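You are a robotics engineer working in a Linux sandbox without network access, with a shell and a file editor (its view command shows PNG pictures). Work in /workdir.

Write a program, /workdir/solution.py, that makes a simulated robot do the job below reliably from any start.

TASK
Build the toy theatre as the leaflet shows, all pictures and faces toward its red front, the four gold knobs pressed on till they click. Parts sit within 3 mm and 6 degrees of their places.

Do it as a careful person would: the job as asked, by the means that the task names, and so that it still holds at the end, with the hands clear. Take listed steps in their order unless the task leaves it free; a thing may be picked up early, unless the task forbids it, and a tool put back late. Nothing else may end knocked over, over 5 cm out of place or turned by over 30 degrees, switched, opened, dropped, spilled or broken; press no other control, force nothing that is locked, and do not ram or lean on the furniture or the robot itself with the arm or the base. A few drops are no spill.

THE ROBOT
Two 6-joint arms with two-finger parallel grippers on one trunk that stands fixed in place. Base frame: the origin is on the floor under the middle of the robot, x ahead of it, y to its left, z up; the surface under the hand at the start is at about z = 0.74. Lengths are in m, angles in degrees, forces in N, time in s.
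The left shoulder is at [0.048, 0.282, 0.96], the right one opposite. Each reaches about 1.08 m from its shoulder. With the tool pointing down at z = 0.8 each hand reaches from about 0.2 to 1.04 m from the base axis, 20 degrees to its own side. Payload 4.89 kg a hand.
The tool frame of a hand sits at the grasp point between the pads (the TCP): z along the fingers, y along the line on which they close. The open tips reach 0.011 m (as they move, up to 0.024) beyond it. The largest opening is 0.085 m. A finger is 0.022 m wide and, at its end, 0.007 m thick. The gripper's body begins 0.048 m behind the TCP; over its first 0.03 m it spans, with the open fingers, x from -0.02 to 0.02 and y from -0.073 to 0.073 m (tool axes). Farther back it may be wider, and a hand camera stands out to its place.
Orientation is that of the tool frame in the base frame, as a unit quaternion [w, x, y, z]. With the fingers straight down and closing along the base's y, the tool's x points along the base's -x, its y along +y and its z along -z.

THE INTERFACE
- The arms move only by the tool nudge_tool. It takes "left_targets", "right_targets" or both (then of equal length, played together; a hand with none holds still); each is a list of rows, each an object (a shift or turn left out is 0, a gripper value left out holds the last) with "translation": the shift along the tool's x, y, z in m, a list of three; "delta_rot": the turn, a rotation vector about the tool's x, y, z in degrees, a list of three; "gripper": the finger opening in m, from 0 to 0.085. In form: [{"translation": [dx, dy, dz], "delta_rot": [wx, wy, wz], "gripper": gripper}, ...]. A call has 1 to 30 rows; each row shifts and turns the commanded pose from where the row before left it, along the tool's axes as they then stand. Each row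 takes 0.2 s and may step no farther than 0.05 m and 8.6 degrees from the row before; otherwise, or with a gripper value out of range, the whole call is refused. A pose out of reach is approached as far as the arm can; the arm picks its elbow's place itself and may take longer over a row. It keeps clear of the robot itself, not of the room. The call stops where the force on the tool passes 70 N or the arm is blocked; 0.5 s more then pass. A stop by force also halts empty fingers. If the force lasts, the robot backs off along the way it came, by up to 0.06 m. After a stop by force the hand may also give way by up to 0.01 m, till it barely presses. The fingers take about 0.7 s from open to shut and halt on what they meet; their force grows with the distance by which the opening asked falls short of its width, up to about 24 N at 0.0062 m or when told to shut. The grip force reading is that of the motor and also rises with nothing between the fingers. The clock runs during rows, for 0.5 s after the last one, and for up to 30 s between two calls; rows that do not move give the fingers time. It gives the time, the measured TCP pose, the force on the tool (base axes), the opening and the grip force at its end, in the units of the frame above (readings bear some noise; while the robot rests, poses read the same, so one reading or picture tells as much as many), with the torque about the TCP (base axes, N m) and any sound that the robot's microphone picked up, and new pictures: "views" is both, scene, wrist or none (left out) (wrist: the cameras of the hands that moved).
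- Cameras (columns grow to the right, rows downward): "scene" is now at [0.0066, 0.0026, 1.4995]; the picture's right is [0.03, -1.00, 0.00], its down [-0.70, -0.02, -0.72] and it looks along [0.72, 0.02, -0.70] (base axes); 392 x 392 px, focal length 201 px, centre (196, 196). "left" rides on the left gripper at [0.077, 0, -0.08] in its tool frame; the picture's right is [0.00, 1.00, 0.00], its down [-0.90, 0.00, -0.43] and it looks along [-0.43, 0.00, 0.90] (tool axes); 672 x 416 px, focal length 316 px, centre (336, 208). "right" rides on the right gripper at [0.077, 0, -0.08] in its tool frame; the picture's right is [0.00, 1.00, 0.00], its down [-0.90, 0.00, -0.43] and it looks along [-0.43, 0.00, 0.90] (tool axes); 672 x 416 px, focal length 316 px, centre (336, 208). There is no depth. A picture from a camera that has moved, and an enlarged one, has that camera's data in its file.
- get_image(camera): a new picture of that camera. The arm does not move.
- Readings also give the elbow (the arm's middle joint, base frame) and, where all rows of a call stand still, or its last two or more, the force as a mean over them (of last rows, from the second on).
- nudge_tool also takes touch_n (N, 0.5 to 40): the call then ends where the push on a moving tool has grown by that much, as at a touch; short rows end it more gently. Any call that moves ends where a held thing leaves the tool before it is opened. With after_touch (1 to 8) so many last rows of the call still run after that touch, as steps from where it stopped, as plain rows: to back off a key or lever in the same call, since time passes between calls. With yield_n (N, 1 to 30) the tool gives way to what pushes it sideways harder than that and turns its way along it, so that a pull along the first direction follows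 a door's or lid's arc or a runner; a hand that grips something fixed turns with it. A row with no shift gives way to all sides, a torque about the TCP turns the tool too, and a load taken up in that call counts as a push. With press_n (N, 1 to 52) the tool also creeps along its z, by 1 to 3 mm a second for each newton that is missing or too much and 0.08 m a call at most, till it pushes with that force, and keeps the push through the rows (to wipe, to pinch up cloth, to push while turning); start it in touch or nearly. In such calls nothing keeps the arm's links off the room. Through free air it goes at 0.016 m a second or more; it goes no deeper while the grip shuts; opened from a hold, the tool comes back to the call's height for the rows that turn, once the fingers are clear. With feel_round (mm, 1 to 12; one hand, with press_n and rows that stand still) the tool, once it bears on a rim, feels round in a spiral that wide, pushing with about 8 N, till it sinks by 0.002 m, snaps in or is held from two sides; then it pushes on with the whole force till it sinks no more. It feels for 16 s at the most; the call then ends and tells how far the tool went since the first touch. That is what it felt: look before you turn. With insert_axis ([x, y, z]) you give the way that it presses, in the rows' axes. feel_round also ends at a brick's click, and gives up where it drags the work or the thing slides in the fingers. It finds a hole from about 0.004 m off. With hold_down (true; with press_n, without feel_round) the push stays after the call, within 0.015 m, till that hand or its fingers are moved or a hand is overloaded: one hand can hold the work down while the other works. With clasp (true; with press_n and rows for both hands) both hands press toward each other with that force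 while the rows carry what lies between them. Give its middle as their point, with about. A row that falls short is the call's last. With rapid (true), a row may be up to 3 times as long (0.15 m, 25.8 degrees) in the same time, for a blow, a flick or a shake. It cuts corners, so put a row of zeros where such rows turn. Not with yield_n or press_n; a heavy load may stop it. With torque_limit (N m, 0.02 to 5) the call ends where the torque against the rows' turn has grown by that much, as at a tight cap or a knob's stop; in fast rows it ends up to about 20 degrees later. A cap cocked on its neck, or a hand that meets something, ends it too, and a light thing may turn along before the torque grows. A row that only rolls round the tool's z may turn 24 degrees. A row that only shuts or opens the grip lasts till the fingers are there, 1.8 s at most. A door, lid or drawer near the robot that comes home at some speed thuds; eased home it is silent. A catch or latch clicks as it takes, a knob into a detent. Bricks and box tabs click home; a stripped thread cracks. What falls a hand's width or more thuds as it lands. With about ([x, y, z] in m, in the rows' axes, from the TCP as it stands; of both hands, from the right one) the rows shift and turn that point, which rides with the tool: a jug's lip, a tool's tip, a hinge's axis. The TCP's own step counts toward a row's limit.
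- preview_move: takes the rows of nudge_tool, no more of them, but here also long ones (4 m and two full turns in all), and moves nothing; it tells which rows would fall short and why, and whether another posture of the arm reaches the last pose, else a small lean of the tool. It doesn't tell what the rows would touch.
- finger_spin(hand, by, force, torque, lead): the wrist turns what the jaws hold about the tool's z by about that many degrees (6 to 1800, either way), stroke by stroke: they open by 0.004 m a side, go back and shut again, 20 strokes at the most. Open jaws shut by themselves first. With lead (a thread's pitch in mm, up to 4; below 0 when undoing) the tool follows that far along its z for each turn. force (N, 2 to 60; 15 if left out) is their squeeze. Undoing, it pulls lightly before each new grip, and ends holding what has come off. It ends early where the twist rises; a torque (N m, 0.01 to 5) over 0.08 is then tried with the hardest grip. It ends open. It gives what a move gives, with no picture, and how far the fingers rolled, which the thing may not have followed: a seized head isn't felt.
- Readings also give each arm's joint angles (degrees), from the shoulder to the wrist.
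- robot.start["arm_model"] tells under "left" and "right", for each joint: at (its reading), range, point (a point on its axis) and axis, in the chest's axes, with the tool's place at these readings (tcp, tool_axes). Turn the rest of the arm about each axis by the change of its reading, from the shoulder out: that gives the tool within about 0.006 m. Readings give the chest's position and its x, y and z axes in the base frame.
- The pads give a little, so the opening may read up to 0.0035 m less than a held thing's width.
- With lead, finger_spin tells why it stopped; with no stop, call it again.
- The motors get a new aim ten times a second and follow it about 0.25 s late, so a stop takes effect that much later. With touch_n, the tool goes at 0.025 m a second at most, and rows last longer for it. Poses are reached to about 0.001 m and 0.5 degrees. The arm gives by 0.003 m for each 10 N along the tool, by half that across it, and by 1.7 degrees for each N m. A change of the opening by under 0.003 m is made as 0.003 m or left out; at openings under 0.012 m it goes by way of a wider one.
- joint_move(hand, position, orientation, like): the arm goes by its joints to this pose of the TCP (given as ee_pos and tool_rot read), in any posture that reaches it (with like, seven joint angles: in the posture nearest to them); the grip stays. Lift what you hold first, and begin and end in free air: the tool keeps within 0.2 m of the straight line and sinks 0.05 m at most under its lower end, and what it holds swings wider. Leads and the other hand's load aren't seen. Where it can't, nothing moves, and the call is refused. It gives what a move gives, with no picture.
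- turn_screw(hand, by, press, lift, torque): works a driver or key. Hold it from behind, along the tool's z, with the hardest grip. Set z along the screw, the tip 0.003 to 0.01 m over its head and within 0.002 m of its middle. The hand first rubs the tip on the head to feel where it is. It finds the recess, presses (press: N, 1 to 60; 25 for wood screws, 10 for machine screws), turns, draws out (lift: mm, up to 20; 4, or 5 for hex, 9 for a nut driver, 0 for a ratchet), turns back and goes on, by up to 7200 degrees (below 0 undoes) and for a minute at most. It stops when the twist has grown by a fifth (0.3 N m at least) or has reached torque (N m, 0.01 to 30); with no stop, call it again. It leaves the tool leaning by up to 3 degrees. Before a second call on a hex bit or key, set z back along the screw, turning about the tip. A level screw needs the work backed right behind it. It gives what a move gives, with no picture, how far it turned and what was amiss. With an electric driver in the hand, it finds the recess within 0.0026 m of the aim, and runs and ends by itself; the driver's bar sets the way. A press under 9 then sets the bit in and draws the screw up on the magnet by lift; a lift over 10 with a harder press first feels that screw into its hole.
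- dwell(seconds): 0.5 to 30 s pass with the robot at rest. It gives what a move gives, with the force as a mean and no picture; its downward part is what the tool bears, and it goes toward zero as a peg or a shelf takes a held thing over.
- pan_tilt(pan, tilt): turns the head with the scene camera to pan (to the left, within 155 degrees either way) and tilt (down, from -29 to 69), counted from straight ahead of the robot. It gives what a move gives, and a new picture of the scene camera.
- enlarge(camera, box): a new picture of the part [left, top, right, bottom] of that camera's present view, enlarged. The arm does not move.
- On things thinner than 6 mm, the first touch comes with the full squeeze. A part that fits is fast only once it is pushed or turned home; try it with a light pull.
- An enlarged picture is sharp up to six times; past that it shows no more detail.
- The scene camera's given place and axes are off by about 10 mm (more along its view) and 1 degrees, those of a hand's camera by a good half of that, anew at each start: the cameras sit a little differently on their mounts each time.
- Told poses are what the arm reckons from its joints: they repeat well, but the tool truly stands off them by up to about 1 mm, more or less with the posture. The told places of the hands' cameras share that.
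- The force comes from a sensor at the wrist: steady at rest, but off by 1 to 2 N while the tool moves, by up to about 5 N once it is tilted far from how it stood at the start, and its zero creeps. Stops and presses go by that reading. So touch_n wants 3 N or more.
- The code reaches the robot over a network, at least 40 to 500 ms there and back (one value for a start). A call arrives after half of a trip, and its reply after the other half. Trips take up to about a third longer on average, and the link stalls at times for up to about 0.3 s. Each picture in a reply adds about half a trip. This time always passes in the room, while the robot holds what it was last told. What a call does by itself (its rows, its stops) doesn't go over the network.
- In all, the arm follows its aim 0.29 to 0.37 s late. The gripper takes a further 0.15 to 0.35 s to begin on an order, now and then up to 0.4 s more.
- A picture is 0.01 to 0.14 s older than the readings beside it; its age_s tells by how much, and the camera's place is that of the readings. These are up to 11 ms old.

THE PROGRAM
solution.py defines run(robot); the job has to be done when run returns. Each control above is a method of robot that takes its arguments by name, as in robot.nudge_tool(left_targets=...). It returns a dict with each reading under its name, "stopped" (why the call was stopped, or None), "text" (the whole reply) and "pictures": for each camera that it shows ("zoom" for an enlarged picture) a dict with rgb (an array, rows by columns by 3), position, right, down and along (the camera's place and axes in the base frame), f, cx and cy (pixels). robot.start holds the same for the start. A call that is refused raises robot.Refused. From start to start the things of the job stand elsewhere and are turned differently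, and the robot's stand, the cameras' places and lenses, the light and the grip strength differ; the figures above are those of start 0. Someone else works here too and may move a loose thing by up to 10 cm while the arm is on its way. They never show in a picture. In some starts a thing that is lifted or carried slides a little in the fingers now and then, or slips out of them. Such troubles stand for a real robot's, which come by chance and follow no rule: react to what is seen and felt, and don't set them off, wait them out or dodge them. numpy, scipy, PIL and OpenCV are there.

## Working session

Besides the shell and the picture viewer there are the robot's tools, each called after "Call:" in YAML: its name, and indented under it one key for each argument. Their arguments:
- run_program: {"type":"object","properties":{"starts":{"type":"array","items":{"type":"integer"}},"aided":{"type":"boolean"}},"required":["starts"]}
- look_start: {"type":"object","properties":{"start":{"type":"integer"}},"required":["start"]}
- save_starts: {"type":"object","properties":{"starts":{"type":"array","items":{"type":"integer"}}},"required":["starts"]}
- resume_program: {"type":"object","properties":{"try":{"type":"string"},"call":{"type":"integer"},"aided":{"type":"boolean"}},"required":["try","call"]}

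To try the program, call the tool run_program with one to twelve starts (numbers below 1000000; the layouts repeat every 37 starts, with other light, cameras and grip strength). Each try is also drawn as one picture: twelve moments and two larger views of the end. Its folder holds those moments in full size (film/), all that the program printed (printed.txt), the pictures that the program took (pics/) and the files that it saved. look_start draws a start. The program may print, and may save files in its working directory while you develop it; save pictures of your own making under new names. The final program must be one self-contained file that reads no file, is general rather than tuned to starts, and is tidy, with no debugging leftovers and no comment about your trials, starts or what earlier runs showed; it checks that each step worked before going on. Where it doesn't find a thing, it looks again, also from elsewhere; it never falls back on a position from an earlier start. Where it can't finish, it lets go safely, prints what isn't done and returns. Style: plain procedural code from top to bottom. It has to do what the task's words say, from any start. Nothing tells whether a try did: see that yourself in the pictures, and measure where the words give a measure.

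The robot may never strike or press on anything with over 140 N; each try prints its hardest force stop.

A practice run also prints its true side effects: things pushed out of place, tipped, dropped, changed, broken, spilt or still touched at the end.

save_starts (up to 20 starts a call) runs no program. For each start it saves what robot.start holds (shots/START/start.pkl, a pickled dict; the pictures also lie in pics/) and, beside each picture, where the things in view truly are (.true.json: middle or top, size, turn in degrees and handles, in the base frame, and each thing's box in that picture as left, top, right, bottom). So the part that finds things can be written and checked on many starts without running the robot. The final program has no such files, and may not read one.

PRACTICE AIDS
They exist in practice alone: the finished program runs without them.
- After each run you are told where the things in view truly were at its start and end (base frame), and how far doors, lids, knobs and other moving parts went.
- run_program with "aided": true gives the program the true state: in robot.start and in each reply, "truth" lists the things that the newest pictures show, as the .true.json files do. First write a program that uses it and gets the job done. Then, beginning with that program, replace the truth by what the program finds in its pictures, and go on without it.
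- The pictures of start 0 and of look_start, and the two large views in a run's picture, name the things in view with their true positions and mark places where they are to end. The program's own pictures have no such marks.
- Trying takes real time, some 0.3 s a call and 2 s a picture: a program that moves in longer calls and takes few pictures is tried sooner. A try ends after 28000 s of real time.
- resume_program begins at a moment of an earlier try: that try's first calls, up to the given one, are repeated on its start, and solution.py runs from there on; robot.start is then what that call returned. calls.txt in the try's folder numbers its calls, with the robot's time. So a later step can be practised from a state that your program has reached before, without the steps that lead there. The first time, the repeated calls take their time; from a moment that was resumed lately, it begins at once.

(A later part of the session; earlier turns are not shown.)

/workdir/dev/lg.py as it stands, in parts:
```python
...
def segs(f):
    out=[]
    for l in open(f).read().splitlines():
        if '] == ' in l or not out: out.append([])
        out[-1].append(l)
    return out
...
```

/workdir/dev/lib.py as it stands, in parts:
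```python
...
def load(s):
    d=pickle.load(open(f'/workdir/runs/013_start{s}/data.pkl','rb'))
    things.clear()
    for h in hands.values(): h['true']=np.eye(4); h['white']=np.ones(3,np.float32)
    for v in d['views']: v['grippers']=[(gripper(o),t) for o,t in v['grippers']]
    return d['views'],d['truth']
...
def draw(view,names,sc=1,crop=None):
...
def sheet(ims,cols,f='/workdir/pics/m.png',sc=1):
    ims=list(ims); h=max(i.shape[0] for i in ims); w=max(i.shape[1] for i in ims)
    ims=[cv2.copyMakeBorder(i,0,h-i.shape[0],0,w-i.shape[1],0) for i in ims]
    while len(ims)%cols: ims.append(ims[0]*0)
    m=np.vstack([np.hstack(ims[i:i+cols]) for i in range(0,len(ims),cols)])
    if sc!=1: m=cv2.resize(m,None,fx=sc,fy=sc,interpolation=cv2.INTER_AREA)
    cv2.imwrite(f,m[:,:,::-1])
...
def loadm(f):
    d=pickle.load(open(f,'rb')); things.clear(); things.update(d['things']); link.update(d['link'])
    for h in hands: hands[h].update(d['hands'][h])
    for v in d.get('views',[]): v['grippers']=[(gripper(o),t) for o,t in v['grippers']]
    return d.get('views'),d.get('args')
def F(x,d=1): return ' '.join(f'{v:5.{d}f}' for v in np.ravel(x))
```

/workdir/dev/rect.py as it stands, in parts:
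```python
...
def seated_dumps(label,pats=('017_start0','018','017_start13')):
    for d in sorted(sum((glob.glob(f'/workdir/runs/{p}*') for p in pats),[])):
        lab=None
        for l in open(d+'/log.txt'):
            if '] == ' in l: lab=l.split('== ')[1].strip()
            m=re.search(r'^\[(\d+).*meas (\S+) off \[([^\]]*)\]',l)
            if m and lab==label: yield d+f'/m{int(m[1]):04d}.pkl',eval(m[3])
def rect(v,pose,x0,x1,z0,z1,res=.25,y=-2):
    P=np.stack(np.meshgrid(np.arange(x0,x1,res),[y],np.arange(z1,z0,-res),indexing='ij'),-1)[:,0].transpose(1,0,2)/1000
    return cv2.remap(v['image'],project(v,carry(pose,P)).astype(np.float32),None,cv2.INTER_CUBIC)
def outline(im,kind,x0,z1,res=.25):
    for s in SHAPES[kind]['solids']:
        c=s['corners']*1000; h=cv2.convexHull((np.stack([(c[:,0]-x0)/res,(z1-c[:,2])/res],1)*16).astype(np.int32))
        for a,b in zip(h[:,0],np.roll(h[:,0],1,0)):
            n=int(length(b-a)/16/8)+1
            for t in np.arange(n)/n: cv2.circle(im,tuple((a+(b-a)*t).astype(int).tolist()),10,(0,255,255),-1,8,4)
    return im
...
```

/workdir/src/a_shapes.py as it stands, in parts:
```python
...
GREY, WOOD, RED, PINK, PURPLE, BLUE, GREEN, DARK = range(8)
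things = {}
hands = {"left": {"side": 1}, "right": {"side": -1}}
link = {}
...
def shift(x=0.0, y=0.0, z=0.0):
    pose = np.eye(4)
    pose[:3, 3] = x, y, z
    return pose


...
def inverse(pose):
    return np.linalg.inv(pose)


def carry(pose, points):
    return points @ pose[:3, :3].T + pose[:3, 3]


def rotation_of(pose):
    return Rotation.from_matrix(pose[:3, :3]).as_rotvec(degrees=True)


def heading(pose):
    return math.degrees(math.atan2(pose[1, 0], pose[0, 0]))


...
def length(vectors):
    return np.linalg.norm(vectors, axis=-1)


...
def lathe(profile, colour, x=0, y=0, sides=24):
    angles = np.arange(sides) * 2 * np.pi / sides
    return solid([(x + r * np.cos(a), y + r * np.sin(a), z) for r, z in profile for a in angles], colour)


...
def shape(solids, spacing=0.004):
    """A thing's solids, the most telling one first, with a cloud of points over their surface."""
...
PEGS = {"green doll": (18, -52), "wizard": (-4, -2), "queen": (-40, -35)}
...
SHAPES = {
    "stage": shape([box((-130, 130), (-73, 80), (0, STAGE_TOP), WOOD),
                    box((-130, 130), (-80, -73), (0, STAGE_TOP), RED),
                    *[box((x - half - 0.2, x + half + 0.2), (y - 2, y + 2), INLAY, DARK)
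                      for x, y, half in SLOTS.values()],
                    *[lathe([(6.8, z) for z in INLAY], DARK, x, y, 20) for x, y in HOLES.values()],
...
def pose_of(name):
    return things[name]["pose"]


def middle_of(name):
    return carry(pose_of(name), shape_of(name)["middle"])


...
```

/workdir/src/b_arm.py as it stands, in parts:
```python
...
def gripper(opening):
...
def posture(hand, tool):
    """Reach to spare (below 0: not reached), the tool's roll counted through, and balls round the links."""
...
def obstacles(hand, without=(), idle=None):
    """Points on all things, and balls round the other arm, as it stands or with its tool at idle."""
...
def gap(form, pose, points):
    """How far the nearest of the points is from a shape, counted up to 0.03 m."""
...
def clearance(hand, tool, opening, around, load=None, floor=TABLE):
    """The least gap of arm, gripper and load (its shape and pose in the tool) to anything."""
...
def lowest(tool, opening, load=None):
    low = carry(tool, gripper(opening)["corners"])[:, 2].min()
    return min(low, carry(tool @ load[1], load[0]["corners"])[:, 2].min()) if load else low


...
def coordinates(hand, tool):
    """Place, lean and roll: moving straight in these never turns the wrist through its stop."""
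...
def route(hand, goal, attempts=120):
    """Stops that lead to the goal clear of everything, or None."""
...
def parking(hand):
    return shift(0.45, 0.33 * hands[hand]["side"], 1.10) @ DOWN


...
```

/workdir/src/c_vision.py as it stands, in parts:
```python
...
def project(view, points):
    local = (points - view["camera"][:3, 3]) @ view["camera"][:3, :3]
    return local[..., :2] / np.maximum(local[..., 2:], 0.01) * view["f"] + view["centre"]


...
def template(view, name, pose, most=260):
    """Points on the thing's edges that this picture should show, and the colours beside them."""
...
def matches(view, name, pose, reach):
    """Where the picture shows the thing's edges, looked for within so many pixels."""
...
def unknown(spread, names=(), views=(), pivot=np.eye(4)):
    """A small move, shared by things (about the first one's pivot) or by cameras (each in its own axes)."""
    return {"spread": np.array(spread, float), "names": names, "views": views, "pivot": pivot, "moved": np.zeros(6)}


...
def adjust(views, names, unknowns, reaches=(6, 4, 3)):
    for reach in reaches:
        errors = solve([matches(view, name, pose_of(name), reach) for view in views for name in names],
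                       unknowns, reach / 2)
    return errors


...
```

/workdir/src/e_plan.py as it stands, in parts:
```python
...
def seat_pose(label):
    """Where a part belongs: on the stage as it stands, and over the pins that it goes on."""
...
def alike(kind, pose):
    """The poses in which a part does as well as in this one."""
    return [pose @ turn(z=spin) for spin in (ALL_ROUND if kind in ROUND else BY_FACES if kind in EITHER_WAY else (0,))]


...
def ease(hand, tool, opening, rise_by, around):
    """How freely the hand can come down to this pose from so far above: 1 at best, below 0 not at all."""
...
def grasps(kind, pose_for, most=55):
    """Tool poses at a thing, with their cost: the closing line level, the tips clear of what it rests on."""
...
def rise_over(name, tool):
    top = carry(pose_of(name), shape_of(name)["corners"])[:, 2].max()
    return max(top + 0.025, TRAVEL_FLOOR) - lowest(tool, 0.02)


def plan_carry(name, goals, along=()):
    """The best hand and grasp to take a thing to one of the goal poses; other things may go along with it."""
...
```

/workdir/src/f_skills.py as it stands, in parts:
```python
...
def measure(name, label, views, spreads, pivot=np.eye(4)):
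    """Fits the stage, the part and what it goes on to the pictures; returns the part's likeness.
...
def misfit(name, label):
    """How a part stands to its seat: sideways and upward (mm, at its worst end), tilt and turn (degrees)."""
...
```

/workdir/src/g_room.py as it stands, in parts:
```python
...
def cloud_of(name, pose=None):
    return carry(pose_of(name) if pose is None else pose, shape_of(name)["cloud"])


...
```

```bash
cd /workdir/dev; python3 lg.py 019_start2 "room|wizard|apple|fir" | cut -c1-140 | head -60; python3 lg.py 019_start7 "room|fir" | cut -c1-140 | head -40
```

```text
# 019_start2 [805 1648 222] end
36 == room
36 plan gable right lean 12 worth 0.94
39 look 0.93 -0.6 -0.3 0| 0 0 0.1|
42 grip 4.0 0.5 -0.6 0.5|
44 put down 0.83 -0.445| -60
47 stop: row 16 (right)F change 0.8298 -0.4442 0.7947| 0.1 0.2 0.1|
50 look 0.89 0.5 -0.1 0| 0 0 0.2|
50 plan back bar right lean 0 worth 0.89
53 look 0.98 1.3 1.2 0| 0 0 -0.3|
55 stop: row 16 (right)F change 0.7073 -0.3164 0.7724| 0 0.1 0.4|
55 !! take_hold the right hand met something on its way down
57 -- look again
74 missing |
74 == room
74 plan back bar right lean 0 worth 0.97
77 look 0.97 1.7 0.3 0| 0 0 0|
80 grip 22.0 0.8 0.2 0.6|
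82 put down 0.71 -0.37| 110
84 stop: row 20 (right)F change 0.7107 -0.3704 0.7671| 0.4 0.3 0.7|
87 look 0.99 -0.6 0 0| 0 0 0.1|
87 plan wizard right lean 12 worth 0.95
90 look 0.92 -1.7 -0.5 0| 0 0 0|
93 grip 24.0 0 -1.0 0.9|
95 put down 0.905 -0.445| -75.0
97 stop: row 20 (right)F change 0.904 -0.4435 0.7679| 0.1 0.1 0.9|
100 look 0.92 -0.2 -0.5 0| 0 0 0|
100 plan green doll right lean 12 worth 0.94
103 look 0.94 0.8 -0.6 0| 0 0 0|
107 grip 23.2 0.1 0.2 0.3|
109 put down 0.68 0.2| 90
111 stop: row 6 (right)F changed 0.6782 0.1979 0.7959| -0.1 -0.4 1.3|
114 look 0.95 -4.7 2.6 0| 0 0 0|
114 plan knob 1 left lean 0 worth 0.99
118 look 0.97 -0.5 0 0| 0 0 0|
121 grip 17.5 -0.4 -0.2 0.7|
123 put down 0.665 0.41| 0
125 stop: row 20 (left)F changed 0.6652 0.4101 0.767| 0.3 -0.1 1.0|
128 look 0.90 -0.4 -0.1 0| 0 0 0|
128 drag left rack hill -40.7 5.1 0|
128 plan hill left lean 0 worth 0.97
131 look 0.95 -0.9 -0.2 0| 0.5 0.2 0|
134 grip 4.0 0.2 0.5 0.5|
138 look 0.88 0.6 -0.5 0| 0 0 0|
138 drag right rack post 3 -40.9 -2.7 0|
138 plan post 3 right lean 0 worth 0.96
140 look 0.82 -1.5 -1.6 0| -0.3 0 -0.1|
144 grip 14.0 0.1 -0.1 0.7|
148 look 0.92 2.5 6.9 0| 0 0 -11.2|
148 drag stage stage -135.0 -80 0|
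148 plan stage left lean 12 worth 0.96
151 look 0.91 0.2 0.8 0| 0 0 0.1|
154 grip 6.0 -0.9 0.8 1.4|
159 look 0.95 0.5 -0.7 0| 0 0 -3.2|
159 drag stage stage -15.0 -40 0|
159 plan stage left lean 0 worth 1.00
162 look 0.94 0.2 0.3 0| 0 0 0|
164 grip 6.0 -0.1 -0.9 1.1|
168 look 0.93 -0.2 0.1 0| 0 0 -0.4|
213 == wizard
# 019_start7 [905 1704 256] end
36 == room
36 plan gable right lean 12 worth 0.94
39 look 0.95 0.9 -0.1 0| 0 0 -0.1|
43 grip 4.0 -0.5 -0.2 -0.4|
45 put down 0.665 -0.265| 90
48 stop: row 20 (right)F change 0.6651 -0.2662 0.7847| 1.6 1.2 2.6|
51 look 0.96 0.6 0 0| 0 0 0.2|
51 plan knob 2 left lean 0 worth 0.57
55 look 0.65 1.7 -1.4 0| 0 0 0|
58 grip 17.3 -0.4 0 0.2|
60 put down 0.665 0.2| 15.0
62 stop: row 20 (left)F changed 0.6651 0.1995 0.7668| 0.2 -0.2 0.6|
65 look 0.97 -0.7 0.7 0| 0 0 0|
65 plan knob 3 left lean 0 worth 1.00
68 !! look_at the knob 3 is not where it was
70 -- look again
87 missing |
87 == room
87 plan back bar right lean 12 worth 0.93
90 look 0.96 0.1 0.2 0| 0 0 0.3|
93 grip 22.1 -0.4 -0.4 -1.1|
95 put down 0.755 -0.295| -110
98 stop: row 20 (right)F change 0.7543 -0.2988 0.7674| 1.1 0.4 2.1|
101 look 0.99 -0.5 0.1 0| 0 0 0|
101 plan knob 2 left lean 0 worth 0.60
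105 look 0.69 0.5 0.6 0| 0 0 0|
108 grip 17.6 -0.2 0 0.3|
110 put down 0.785 0.485| 0
112 stop: row 20 (left)F changed 0.7852 0.4854 0.7653| 0.1 0.4 1.1|
115 look 0.97 -0.2 -0.2 0| 0 0 0|
115 drag left rack hill -41.0 1.8 0|
115 plan hill left lean 0 worth 0.97
118 look 0.93 -0.1 -1.6 0| -0.5 0.1 0.1|
122 grip 4.0 2.7 0 0.4|
126 look 0.98 0.3 -1.3 0| 0 0 0.1|
126 drag right rack post 2 -17.6 37.0 0|
126 plan post 2 right lean 0 worth 0.99
128 look 0.83 -0.9 -0.2 0| -0.2 0.1 -0.1|
132 grip 14.1 0.4 0.1 0.3|
```

```bash
cd /workdir/dev; python3 lg.py 019_start2 "wizard|apple|fir" | cut -c1-140 | head -36; python3 lg.py 019_start7 "fir" | cut -c1-140 | head -12; python3 lg.py 019_start9 "back right knob" | cut -c1-140 | head -8; python3 - <<'E'
import glob,re,numpy as np
from lg import segs
for d in sorted(glob.glob('/workdir/runs/019*')):
    for s in segs(d+'/log.txt'):
        lab=s[0].split('== ')[-1]; plan=[l for l in s if ' plan ' in l]
        for l in s:
            m=re.search(r'\[(\d+) .*meas (\S+) off (\[.*?\]) (\[.*?\]) chg (\[.*?\]) (\[.*?\])',l)
            if m and plan:
                off,c,r=eval(m[3]),np.array(eval(m[5])),np.array(eval(m[6]))
                if off[2]>6 and (np.abs(c).max()>2.4 or np.abs(r).max()>2.0): print(d[-7:],lab,m[1],m[2],'h',off[2],c,r,plan[-1].split()[-5:-2])
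E
ls ../runs/019_start2/o05[67]* ../runs/019_start2/o0148*; sed -n 146,160p ../runs/019_start2/calls.txt | cut -c1-200;  sed -n 510,514p ../runs/019_start9/calls.txt | cut -c1-400
```

```text
# 019_start2 [805 1648 222] end
213 == wizard
213 plan wizard right lean 12 worth 0.95
214 stop:  'heard: thud thud'| 0.4504 -0.331 1.1001| 0.5 0.3 -0.5|
216 look 0.94 0.5 0.9 0| 0 0 0|
221 grip 23.5 0.7 0.9 0|
228 meas 0.68 off 0.9 -0.3 38.1| -0.5 -0.2 0| chg 0 0.4 0.1| 0.4 0.4 -0.1| stage -1.0 -0.6 0|
231 meas 0.66 off -0.3 -0.2 13.2| -0.5 0.4 0| chg 0.1 0.5 0.4| 0.9 0.6 -0.1| stage -0.1 0 0|
235 meas 0.67 off 0 0.3 -0.7| 0.6 -0.3 0| chg -0.3 0.5 -0.5| 0.3 0.4 0| stage 0.3 -0.1 0|
239 meas 0.83 off -0.1 0.2 -0.4| -0.3 0.2 0| chg 0.4 -0.1 -0.4| 1.0 0 0.1| stage -0.2 0.3 0|
241 facing None
244 facing None
246 facing -121.0
254 facing 1.5
346 == apple tree
346 plan apple tree left lean 0 worth 0.97
349 look 0.86 -0.6 1.1 0| 4.2 -0.1 0.1|
352 grip 4.0 -1.7 0.8 0.8|
355 stop: row 16 (left): the held thing left the tool; 0.7841 0.1088 0.9207| 0.3 1.0 0.1|
355 !! send the left hand lost what it held
357 -- look again
374 missing 'apple tree'|
374 == apple tree
374 !! put_in the part for the apple tree was not found
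374 -- look again
390 missing 'apple tree'|
390 == apple tree
390 !! put_in the part for the apple tree was not found
390 -- look again
406 missing 'apple tree'|
406 == apple tree
406 !! put_in the part for the apple tree was not found
406 == fir
406 plan fir left lean 0 worth 0.95
409 look 0.85 -1.4 -0.4 0.1| 5.4 -0.1 -0.2|
413 grip 4.0 0.4 0.5 0.7|
# 019_start7 [905 1704 256] end
348 == fir
348 plan fir left lean 0 worth 0.97
351 look 0.79 1.2 0.4 -0.2| 2.8 0.1 0.1|
355 grip 4.0 0.1 -0.1 0.1|
362 meas 0.78 off -1.1 -0.5 43.2| -0.3 0.1 0| chg 0.1 -0.5 0.8| -0.1 -0.1 -0.1| stage 0.5 -0.5 0.1|
366 meas 0.82 off -0.2 0 16.7| -0.4 0.3 -0.1| chg -0.1 -0.6 0.9| -0.2 0.1 -0.2| stage 0 0 0|
371 meas 0.77 off 0 -0.2 0.8| 0.2 0.1 -0.2| chg -0.6 -0.1 0.6| 0 0.4 -0.3| stage -0.2 0.3 0|
375 meas 0.68 off 3.5 0.4 0.7| 0.2 2.0 -1.1| chg 2.8 0.7 0.7| 0 1.9 -0.9| stage -0.7 0.1 0|
375 !! check_seated the fir does not sit right
377 -- look again
394 missing |
# 019_start9 [653 1207 207] end
509 == back right knob
509 plan knob 3 right lean 24 worth 0.26
512 !! travel the right hand fell short
514 -- look again
531 missing |
531 == back right knob
531 plan knob 1 right lean 24 worth 0.26
_start0 queen 126 0.75 h 36.4 [ 0.5  0.2 -0.2] [ 0.  -2.8  0.2] ['right', 'lean', '12']
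_start0 left curtain 263 0.86 h 37.7 [-0.9  0.1 -3.8] [ 0. -0. -0.] ['right', 'lean', '0']
_start0 back left knob 496 0.88 h 8.8 [ 2.6 -0.2 -2.6] [ 0.3  0.  -0.1] ['left', 'lean', '0']
_start2 fir 420 0.80 h 43.7 [2.5 0.1 0.8] [ 0.2 -1.2  0. ] ['left', 'lean', '0']
_start2 fir 463 0.84 h 36.5 [-1.9 -0.  -5.4] [-0.1  0.7  0.2] ['right', 'lean', '0']
_start2 right curtain 515 0.96 h 35.5 [ 1.5  0.4 -6.4] [ 0.1 -0.1  0.1] ['right', 'lean', '0']
_start7 hill 286 0.84 h 41.7 [ 2.5  0.2 -1.8] [ 0.3 -2.3 -0.2] ['left', 'lean', '18']
_start7 fir 408 0.82 h 38.9 [-3.  -0.3 -2.6] [-0.2 -0.1 -0.2] ['left', 'lean', '0']
_start7 gable 656 0.93 h 43.3 [ 0.2  0.4 -2.6] [ 0.3 -0.1  0.1] ['right', 'lean', '12']
_start7 back left knob 686 0.98 h 8.7 [ 1.7  0.  -3.4] [-0.  0. -0.] ['right', 'lean', '0']
../runs/019_start2/o0148_lookrightrack.jpg
../runs/019_start2/o0563_backdrop.jpg
146 355.4 s nudge_tool
147 357.9 s nudge_tool
148 358.1 s get_image
149 360.1 s nudge_tool
150 365.0 s nudge_tool
151 365.3 s get_image
152 366.6 s nudge_tool
153 369.8 s nudge_tool
154 371.7 s nudge_tool
155 378.6 s nudge_tool
156 384.1 s nudge_tool
157 386.0 s nudge_tool
158 388.5 s nudge_tool
159 388.8 s get_image
160 390.7 s nudge_tool
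510 910.7 s nudge_tool
511 918.6 s nudge_tool
512 919.6 s nudge_tool
513 921.0 s nudge_tool
514 923.8 s nudge_tool
```

```bash
cd /workdir/dev; cat rem.py; cat > /tmp/a.py <<'E'
from lib import *
def state(f):
    S=pickle.load(open(f,'rb')); things.clear(); things.update(S['things']); link.update(S['link'])
    for h in hands: hands[h].update(S['hands'][h])
state('/workdir/runs/019_start9/s0509.pkl')
for n in things:
    if 'knob' in n or 'rack' in n or n=='stage': print(n,F(pose_of(n)[:3,3],3),things[n].get('seat'))
print({h:(F(hands[h]['tool'][:3,3],3),F(coordinates(h,hands[h]['tool'])[3:])) for h in hands}, F(link['table'][:3,3],3))
for n in things:
    if 'knob' in n and not things[n].get('seat'):
        p=plan_carry(n,alike('knob',seat_pose('back right knob'))); t=pose_of(n)@inverse(p['hold']); print(n,p['hand'],round(p['worth'],2),F(coordinates(p['hand'],t),2),F(posture(p['hand'],t)[:2],3))
        g=shift(z=rise_over(n,t))@t; r=route(p['hand'],g); print('  route',r and [F(coordinates(p['hand'],s),2) for s in r], clearance(p['hand'],g,.036,obstacles(p['hand'])))
E
cp /tmp/a.py a.py; python3 a.py; tail -n 12 lib.py; ls ../runs/019_start9 | grep -v "^[omfsv]0"
```

```text
"""re-measure dumps offline with the present code: rem.py RUN label"""
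from rect import *
for f,o in seated_dumps(sys.argv[2],sys.argv[1].split(',')):
    V,A=loadm(f); name,label,sp,piv=A; P=pose_of(name)
    held=any(s['load']==name for s in hands.values())
    if np.ndim(sp)==1:
        if held and sp[0]>4: continue
        sp=np.multiply(IN_HAND,(1,1,1,1,.2 if kind_of(name)=='knob' else .5 if name in PEGS else 1,1)) if held else [np.multiply(sp,(1,1,.3,1,1,1)),np.multiply(sp,2)]
    t=time.time(); r=measure(name,label,V,sp,piv); off=inverse(seat_pose(label))@pose_of(name); d=inverse(P)@pose_of(name)
    print(f[14:-4],'H' if held else ' ','was',F(o),'now %.2f'%r,F(off[:3,3]*1000),'chg',F(d[:3,3]*1000),F(rotation_of(d)),'%.1fs'%(time.time()-t))
stage 0.568 0.021 0.740 None
left rack 0.527 0.340 0.740 None
right rack 0.543 -0.299 0.740 None
knob 1 0.329 0.285 0.740 None
knob 2 0.348 0.333 0.740 None
knob 3 0.316 0.398 0.740 None
knob 4 0.670 0.105 0.902 back left knob
{'left': ('0.449 0.329 1.099', ' -0.1  -0.0   0.3'), 'right': ('0.671 0.105 0.974', '  0.1   0.1  89.9')} 0.285 -0.578 0.740
knob 1 right 0.26  0.33  0.28  0.77 24.00 -0.00 -90.00 0.268 -92.423
  route [' 0.73  0.12  1.00  0.08  0.08 89.92', ' 0.28  0.19  1.00 24.00 -0.00 -90.00', ' 0.33  0.28  0.85 24.00 -0.00 -90.00'] 0.03
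knob 2 right 0.25  0.35  0.33  0.77 23.18 -6.21 -105.00 0.221 -106.455
  route [' 0.69  0.19  0.97  0.08  0.08 89.92', ' 0.17  0.16  0.97 23.18 -6.21 -105.00', ' 0.35  0.33  0.85 23.18 -6.21 -105.00'] 0.03
knob 3 right 0.26  0.32  0.39  0.77 24.00 -0.00 -90.00 0.165 -92.191
  route [' 0.64  0.07  1.00  0.08  0.08 89.92', ' 0.10  0.27  1.00 24.00 -0.00 -90.00', ' 0.32  0.39  0.85 24.00 -0.00 -90.00'] 0.014180935688020344
    P=np.stack(np.meshgrid(np.arange(x1,x0,-res),np.arange(y1,y0,-res),[z],indexing='ij'),-1)[:,:,0]
    acc=0;W=1e-6
    for v in V:
        p=project(v,P); w=in_frame(v,p)*(lookup(develop(v)['labels'],p)!=DARK)*((v['camera'][2,3]-z)/length(P-v['camera'][:3,3]))**12
        acc=acc+cv2.remap(v['image'],p.astype(np.float32),None,1)*w[...,None]; W=W+w
    return (acc/W[...,None]).astype(np.uint8)
def loadm(f):
    d=pickle.load(open(f,'rb')); things.clear(); things.update(d['things']); link.update(d['link'])
    for h in hands: hands[h].update(d['hands'][h])
    for v in d.get('views',[]): v['grippers']=[(gripper(o),t) for o,t in v['grippers']]
    return d.get('views'),d.get('args')
def F(x,d=1): return ' '.join(f'{v:5.{d}f}' for v in np.ravel(x))
calls.txt
end.pkl
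film
film.png
log.txt
pics
printed.txt
solution.py
```

```bash
cd /workdir/dev; cat >> lib.py <<'E'
def state(f):
    S=pickle.load(open(f if f[0]=='/' else '/workdir/runs/'+f,'rb')); things.clear(); things.update(S['things']); link.update(S['link'])
    for h in hands: hands[h].update(S['hands'][h]); hands[h].setdefault('view',{"f":316.3,"centre":np.array([335.5,207.5]),"image":np.zeros((416,672,3),np.uint8),"hand":h})
    for v in S.get('views',[]): v['grippers']=[(gripper(o),t) for o,t in v['grippers']]
    return S
E
cat > a.py <<'E'
from lib import *
state('019_start9/s0509.pkl')
n='knob 1'; ar=obstacles('left',[n],parking('right'))
for g in grasps('knob',lambda w:pose_of(n)):
    r=[(ease('left',t,.036,rise_over(n,t),ar),posture('left',t)[0],F(coordinates('left',t)[3:])) for t in g['tools']]
    b=max(r); t=g['tools'][r.index(b)]; hold=inverse(t)@pose_of(n)
    print(round(g['cost'],2),F(b[:2],2),b[2],F([max(ease('left',q@inverse(hold),.027,.05,ar) for q in alike('knob',seat_pose('back right knob')))],2))
print(F(seat_pose('back right knob')[:3,3],3), F(pose_of('leaflet')[:3,3],3), heading(pose_of('leaflet')))
E
python3 a.py; python3 - <<'E'
import pickle
d=pickle.load(open('/workdir/shots/0/start.pkl','rb'))
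for j in d['arm_model']['left']['joints'] if isinstance(d['arm_model']['left'],dict) and 'joints' in d['arm_model']['left'] else d['arm_model']['left'].items(): print(j)
E
```

```text
0.0 -1.00 -0.00  -0.0  -0.0 -75.0  0.33
0.04 -1.00 -0.00 -12.0   0.0  90.0  0.33
0.04 -1.00 -0.00 -12.0   0.0 -90.0  0.33
0.08  0.88  0.56  15.6   9.0 -60.0  0.40
0.08  0.88  0.56  15.6   9.0 120.0  0.40
0.14  0.93  0.55  23.2   6.2 -75.0  0.41
0.14  0.93  0.55  23.2   6.2 105.0  0.41
0.22  1.00  0.56  30.0  -0.0 -90.0  0.34
0.22  1.00  0.56  30.0  -0.0  90.0  0.34
0.32  1.00  0.54  36.0  -0.0 -90.0  0.31
0.32  1.00  0.54  36.0  -0.0  90.0  0.31
0.5  1.00  0.55  43.5 -11.6 -105.0  0.27
0.5  1.00  0.55  43.5 -11.6  75.0  0.26
0.75  1.00  0.53  53.1 -14.2 -105.0  0.26
0.75  1.00  0.52  53.1 -14.2  75.0  1.00
0.587 -0.109 0.901 0.733 0.110 0.740 -84.27273515482426
('at', [4.85, 7.55, 0.0, 93.31, 100.89, 89.98, 4.89])
('range', [[-170.0, 170.0], [-95.0, 112.0], [0.0, 0.0], [2.0, 164.0], [-66.0, 273.0], [-170.0, 170.0], [-175.0, 175.0]])
('point', [[0.06, 0.42, 0.0], [0.0483, 0.2825, 0.0], [0.0483, 0.2825, 0.0], [0.115, 0.4083, 0.4213], [0.4986, 0.3758, 0.3475], [0.4879, 0.2492, 0.3475], [0.5876, 0.2407, 0.2475]])
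('axis', [[0.0, 0.0, -1.0], [0.0845, 0.9964, 0.0], [0.0, 0.0, 0.0], [0.0845, 0.9964, 0.0], [-0.0845, -0.9964, 0.0], [0.9964, -0.0845, 0.0007], [-0.0006, 0.0004, 1.0]])
('slides', [False, False, False, False, False, False, False])
('tcp', [0.5877, 0.2407, 0.1055])
('tool_axes', [[-1.0, -0.0008, -0.0006], [-0.0008, 1.0, -0.0004], [0.0006, -0.0004, -1.0]])
```

```bash
cd /workdir/dev; cat > a.py <<'E'
from lib import *
state('019_start9/s0509.pkl')
n='knob 1'; g=next(grasps('knob',lambda w:pose_of(n))); hold=inverse(g['tools'][0])@pose_of(n); t=seat_pose('back right knob')@inverse(hold)
print(lowest(t,.027))
for m in things:
    c=cloud_of(m); d=gap(gripper(.027),t,c[c[:,2]>lowest(t,.027)-.001])
    if d<.03: print(m,d,F(pose_of(m)[:3,3],4),F(rotation_of(pose_of(m))))
for m in things:
    if things[m].get('seat'): print(m,F(misfit(m,things[m]['seat'])),end=' | ')
E
python3 a.py;  python3 lg.py 019_start9 "back bar" | cut -c1-140
```

```text
0.9034526207208201
post 4 0.010525797227905186 0.5868 -0.1092 0.7467  -0.1   0.1   8.4
back bar 0.0020334188486255556 0.6282 -0.0014 0.8917  -2.3   3.0 -111.4
toadstool   0.5   0.8   0.5   0.3 | hill   1.7   1.3   0.2   0.0 | fir   0.5   0.4   0.0   1.4 | apple tree   0.7   1.5   0.5   0.0 | backdrop   0.6   0.6   3.5   0.2 | curtain 1   0.6   0.1   3.3   0.0 | curtain 2   0.4   0.1   1.4   0.0 | post 1   0.4   0.4   0.2   0.0 | post 2   0.5   0.2   0.2   0.0 | post 3   0.6   0.2   0.3   0.0 | post 4   0.3   0.7   0.2   0.0 | gable   0.4   0.8   0.2   0.0 | back bar   1.0   1.0   3.2   0.1 | green doll   3.0   0.1   1.4   0.0 | wizard   0.5  -0.9   0.1   0.0 | queen   0.8   0.2   0.2   0.0 | knob 4   0.7   1.1   0.1   0.0 | # 019_start9 [653 1207 207] end
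424 == back bar
424 plan back bar right lean 0 worth 0.97
427 look 0.93 0.7 -1.2 0| 0 0 -0.1|
430 grip 22.0 0.9 -0.3 0.5|
436 meas 0.95 off -0.6 -0.5 45.4| -0.6 -0.4 0| chg 0.4 -0.1 0.5| -0.3 -0.1 -0.2| stage 0 -0.3 0|
440 meas 0.97 off 0.4 -0.2 20.4| 0.4 -0.2 -0.1| chg 0.5 -0.1 0.5| -0.3 -0.3 -0.2| stage -0.4 -0.2 -0.1|
446 meas 0.95 off 0 -0.4 0.6| 0.1 0.4 -0.2| chg 0.1 -0.2 0.5| 0.1 0.2 -0.2| stage 0.5 0.1 -0.1|
450 meas 0.98 off -0.2 -0.7 0.7| -3.2 -0.2 -0.2| chg 0.5 -0.4 0.7| -3.3 -0.6 -0.1| stage 0.3 0.1 0|
```

```bash
cd /workdir/dev; cat rect.py; cat > a.py <<'E'
from rect import *
ims=[]
for f in ['019_start7/m0375.pkl','019_start2/m0432.pkl']:
    V,A=loadm('/workdir/runs/'+f); name,label,sp,piv=A
    print(F(misfit(name,label)))
    things[name]['pose']=seat_pose(label)
    ims+=[draw(V[0],[name],2,(330,416)),draw(V[1],[name],1,(330,416))]
for f in sorted(glob.glob('/workdir/runs/019_start0/m06*.pkl'))[3::4][:2]:
    V,A=loadm(f); name,label,sp,piv=A; measure(name,label,V,sp,piv)
    ims+=[draw(V[0],[name],5,(330,416)),draw(V[1],[name],3,(330,416))]
sheet(ims,4)
E
python3 a.py
```

```text
from lib import *
import re
def seated_dumps(label,pats=('017_start0','018','017_start13')):
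    for d in sorted(sum((glob.glob(f'/workdir/runs/{p}*') for p in pats),[])):
        lab=None
        for l in open(d+'/log.txt'):
            if '] == ' in l: lab=l.split('== ')[1].strip()
            m=re.search(r'^\[(\d+).*meas (\S+) off \[([^\]]*)\]',l)
            if m and lab==label: yield d+f'/m{int(m[1]):04d}.pkl',eval(m[3])
def rect(v,pose,x0,x1,z0,z1,res=.25,y=-2):
    P=np.stack(np.meshgrid(np.arange(x0,x1,res),[y],np.arange(z1,z0,-res),indexing='ij'),-1)[:,0].transpose(1,0,2)/1000
    return cv2.remap(v['image'],project(v,carry(pose,P)).astype(np.float32),None,cv2.INTER_CUBIC)
def outline(im,kind,x0,z1,res=.25):
    for s in SHAPES[kind]['solids']:
        c=s['corners']*1000; h=cv2.convexHull((np.stack([(c[:,0]-x0)/res,(z1-c[:,2])/res],1)*16).astype(np.int32))
        for a,b in zip(h[:,0],np.roll(h[:,0],1,0)):
            n=int(length(b-a)/16/8)+1
            for t in np.arange(n)/n: cv2.circle(im,tuple((a+(b-a)*t).astype(int).tolist()),10,(0,255,255),-1,8,4)
    return im
if __name__=='__main__':
    label=sys.argv[1]; ims=[]; last=None
    for f,o in seated_dumps(label):
        if not 15<o[2]<50: continue
        V,A=loadm(f); 
        if f.split('/')[-2]==last and len(sys.argv)<3: continue
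        last=f.split('/')[-2]
        measure(A[0],A[1],V,A[2],A[3]); P=pose_of(A[0]); v=V[1]; c=carry(inverse(P),v['camera'][:3,3])
        print(f[-22:],F(c*1000,0)); k=SEATS[label]['kind']; W=SHAPES[k]['corners'][:,0].max()*1000+5; H=SHAPES[k]['corners'][:,2].max()*1000+5
        im=rect(v,P,-W,W,-5,H,y=2*np.sign(c[1])); ims.append(outline((255*(im/255)**.7).astype(np.uint8),k,-W,H))
    sheet(ims,max(1,int(1650/ims[0].shape[1])))
  0.2   0.0   0.2   0.2
  0.1   0.2   0.8   0.2
```

View /workdir/pics/m.png

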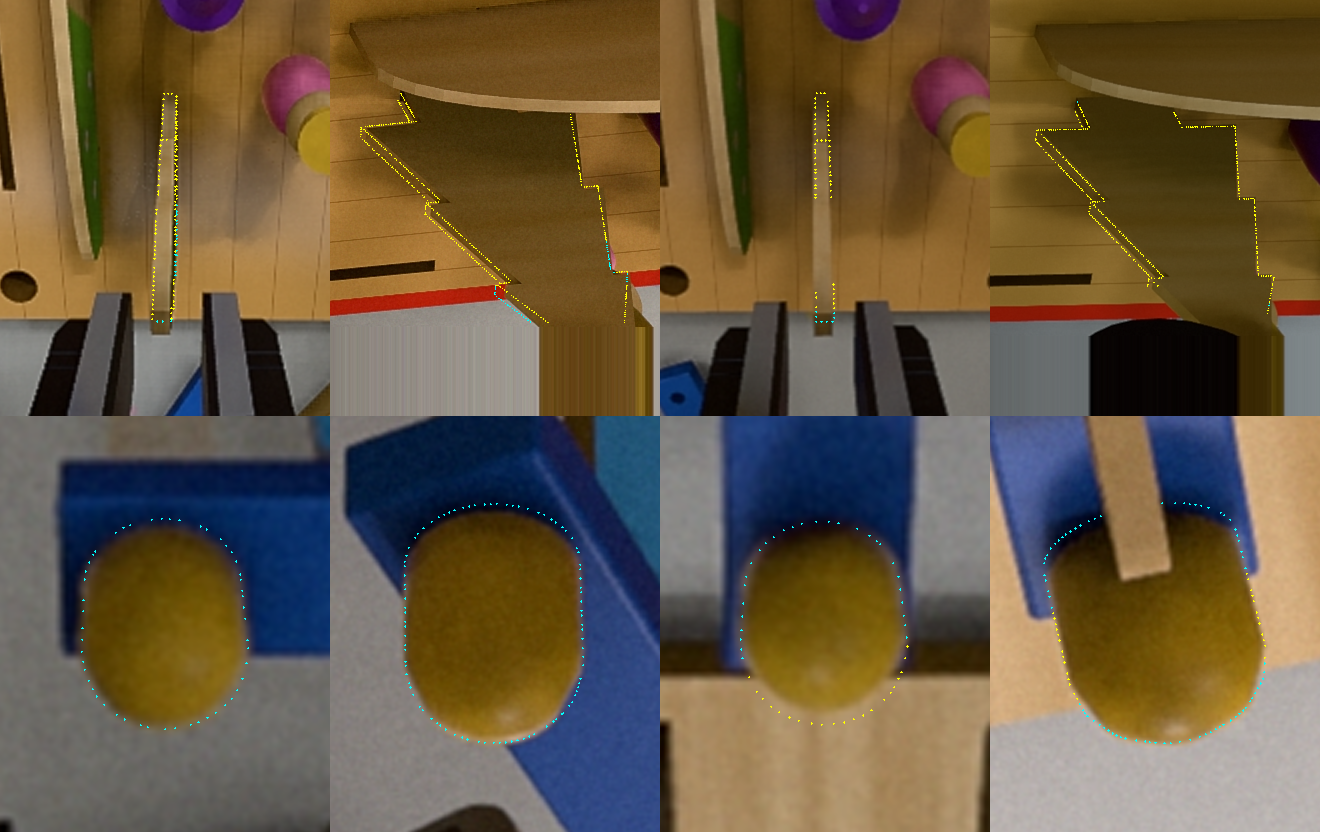

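```bash
cd /workdir/dev; cat > a.py <<'E'
from rect import *
ims=[]
for lab in ['back left knob','front left knob','back right knob','front right knob']:
  for f,o in seated_dumps(lab,['019_start0','019_start16','019_start9']):
    if not -2<o[2]<3: continue
    V,A=loadm(f); name,label,sp,piv=A
    if any(s['load'] for s in hands.values()): continue
    measure(name,label,V,sp,piv); v=V[1]; P=pose_of(name); c=v['camera'][:3,3]-P[:3,3]; el=math.degrees(math.atan2(c[2],length(c[:2])))
    if el<42 and template(v,name,P)['size']>60 and len(ims)<4:
        q=project(v,middle_of(name)); ax=project(v,middle_of(name)+[0,0,.001])-q; k=v['f']/length(c)/1000
        M=cv2.getRotationMatrix2D(tuple(map(float,q)),math.degrees(math.atan2(ax[0],-ax[1])),12/k); M[:,2]+=np.array([165,190])-q
        im=cv2.warpAffine(v['image'],M,(330,380),flags=cv2.INTER_CUBIC); im=(255*(im/255)**.6).astype(np.uint8)
        for p in project(v,carry(P,template(v,name,P)['points']))[::2]: cv2.circle(im,tuple((M@[*p,1]).round().astype(int).tolist()),1,(255,0,0),-1)
        ims.append(im); print(f[-22:],round(el))
for f,o in seated_dumps('fir',['019_start0','019_start16','019_start9']):
    V,A=loadm(f)
    if any(s['load'] for s in hands.values()): continue
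    measure(A[0],A[1],V,A[2],A[3]); P=pose_of(A[0])
    v=V[1]; c=carry(inverse(P),v['camera'][:3,3]); im=rect(v,P,-33,33,40,120,.2,y=2*np.sign(c[1])); ims.append(outline((255*(im/255)**.7).astype(np.uint8),'fir',-33,120,.2))
for f,o in seated_dumps('apple tree',['019_start0','019_start9']):
    V,A=loadm(f)
sheet(ims,4)
E
python3 a.py
```

```text
/019_start16/m0585.pkl 33
s/019_start9/m0502.pkl 37
s/019_start0/m0650.pkl 29
```

View /workdir/pics/m.png

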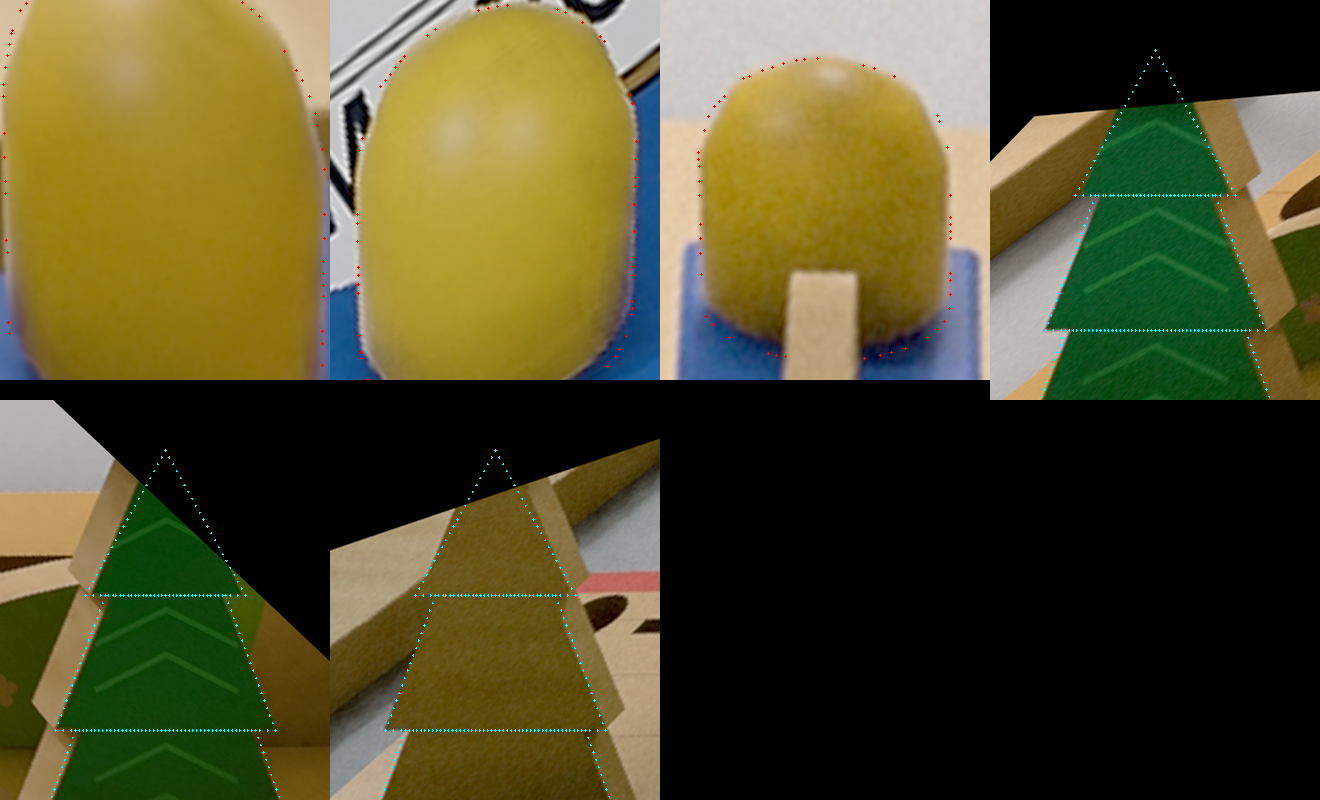

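```bash
cd /workdir/dev; cat > a.py <<'E'
from rect import *
D=[]
for lab in ['back left knob','front left knob','back right knob','front right knob']:
  for f,o in seated_dumps(lab,['019_start0','019_start16','019_start9']):
    if not -2<o[2]<3: continue
    V,A=loadm(f); name,label,sp,piv=A
    if any(s['load'] for s in hands.values()): continue
    if measure(name,label,V,sp,piv)>.8: D.append((V,name,{k:dict(v) for k,v in things.items()}))
print(len(D))
def cost(p):
    SHAPES['knob']=shape([lathe([(p[0],0),(9,p[1]),(9,p[2]),(p[3],p[4]),(p[5],20)],WOOD)]); tot=[]
    for V,name,T in D:
        things.clear(); things.update({k:dict(v) for k,v in T.items()})
        for v in V:
            P=pose_of(name)
            globals()['chance']=np.random.default_rng(0)
            u=unknown((1,1,0.2,0,0,0),[name]); adjust([v],[name],[u],(5,4))
            m=matches(v,name,pose_of(name),4)
            if m:
                miss=((m['pixels']-project(v,carry(pose_of(name),m['points'])))*m['across']).sum(1)*length(v['camera'][:3,3]-P[:3,3])/v['f']*1000
                tot.append(np.average(np.minimum(miss**2,.5),weights=m['weight']+1e-6))
            things[name]['pose']=P
    return np.sqrt(np.mean(tot))
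p=np.array([8,2,12,6.5,17.5,1.]); best=cost(p); print('start',best)
for step in (1,.5):
  for it in range(2):
    for k in range(6):
        for s in (step,-step):
            q=p.copy(); q[k]+=s
            if q.min()<0.2 or q[0]>9: continue
            c=cost(q)
            if c<best-.001: p,best=q,c; break
  print(p,best)
E
python3 a.py
```

```text
9
start 0.21398675972594491
[ 8.   1.  12.   6.5 17.5  2. ] 0.20095746801809708
[ 8.   1.  12.   6.5 17.5  2. ] 0.20095746801809708
```

```bash
cd /workdir/dev; python3 - <<'E'
import cv2,numpy as np,glob
fs=['019_start2/o0053*','019_start2/o0114*','019_start7/o0055*','019_start7/o0105*']
ims=[cv2.imread(glob.glob('/workdir/runs/'+f)[0]) for f in fs]
cv2.imwrite('/workdir/pics/m.png',cv2.resize(np.vstack([np.hstack(ims[:2]),np.hstack(ims[2:])]),None,fx=.8,fy=.8,interpolation=cv2.INTER_AREA))
E
grep -E "^\[(55|111) " ../runs/019_start2/log.txt
```

```text
[55 143 35]    stop: row 16 (right): the force on the tool change [] [0.7073, -0.3164, 0.7724] [0.0, 0.1, 0.4]
[55 143 35] !! take_hold the right hand met something on its way down
[111 282 57]    stop: row 6 (right): the force on the tool changed [] [0.6782, 0.1979, 0.7959] [-0.1, -0.4, 1.3]
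```

View /workdir/pics/m.png

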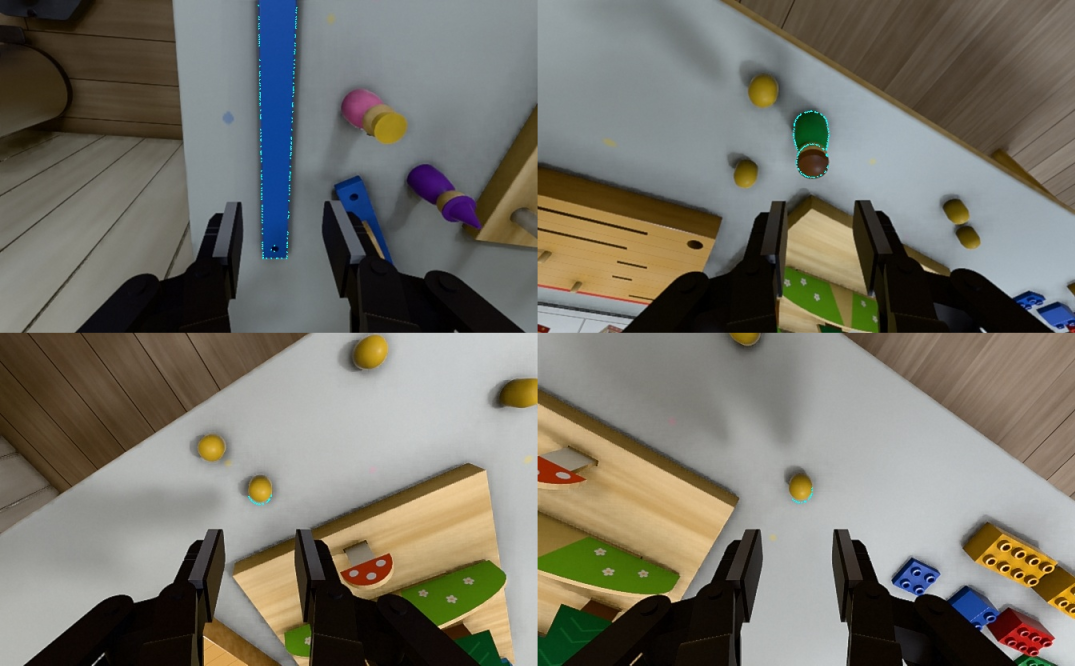

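```bash
cd /workdir/dev; cat > a.py <<'E'
from lib import *
for f in ('019_start2/s0036.pkl','019_start2/s0074.pkl'):
    state(f); print([(n,F(pose_of(n)[:2,3],3),round(heading(pose_of(n)))) for n in ('back bar','gable')])
for f in ('019_start7/s0036.pkl','019_start7/s0087.pkl','019_start7/s0716.pkl','019_start16/s0735.pkl'):
    state(f); print([(n,F(pose_of(n)[:2,3],3)) for n in things if 'knob' in n or n in PEGS and not things[n].get('seat')])
S=state(sorted(glob.glob('/workdir/runs/019_start7/v0*.pkl'))[0]); print({(t['name'],tuple(t['middle'])) for T in S['truth'] for t in T if 'knob' in t['name'] or 'doll' in t['name']})
E
python3 a.py
```

```text
[('back bar', '0.707 -0.292', 95), ('gable', '0.718 -0.017', 65)]
[('back bar', '0.678 -0.230', 95), ('gable', '0.832 -0.446', -60)]
[('green doll', '0.857 -0.432'), ('wizard', '1.075 -0.243'), ('queen', '0.715 -0.244'), ('knob 1', '0.664 0.253'), ('knob 2', '0.708 0.267'), ('knob 3', '0.709 0.266'), ('knob 4', '0.664 0.253')]
[('green doll', '0.856 -0.432'), ('wizard', '1.076 -0.243'), ('queen', '0.715 -0.243'), ('knob 1', '0.664 0.201'), ('knob 2', '0.737 0.452'), ('knob 3', '0.664 0.254'), ('knob 4', '0.737 0.452')]
[('knob 2', '0.712 -0.130'), ('knob 1', '0.785 0.485'), ('knob 3', '0.665 0.254'), ('knob 4', '0.664 0.373')]
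[('knob 1', '0.885 -0.142'), ('knob 2', '0.660 -0.149'), ('knob 3', '0.665 -0.019'), ('knob 4', '0.896 -0.032')]Traceback (most recent call last):
  File "/workdir/dev/a.py", line 6, in <module>
    S=state(sorted(glob.glob('/workdir/runs/019_start7/v0*.pkl'))[0]); print({(t['name'],tuple(t['middle'])) for T in S['truth'] for t in T if 'knob' in t['name'] or 'doll' in t['name']})
                                                                                               ~^^^^^^^^^^
KeyError: 'middle'
```

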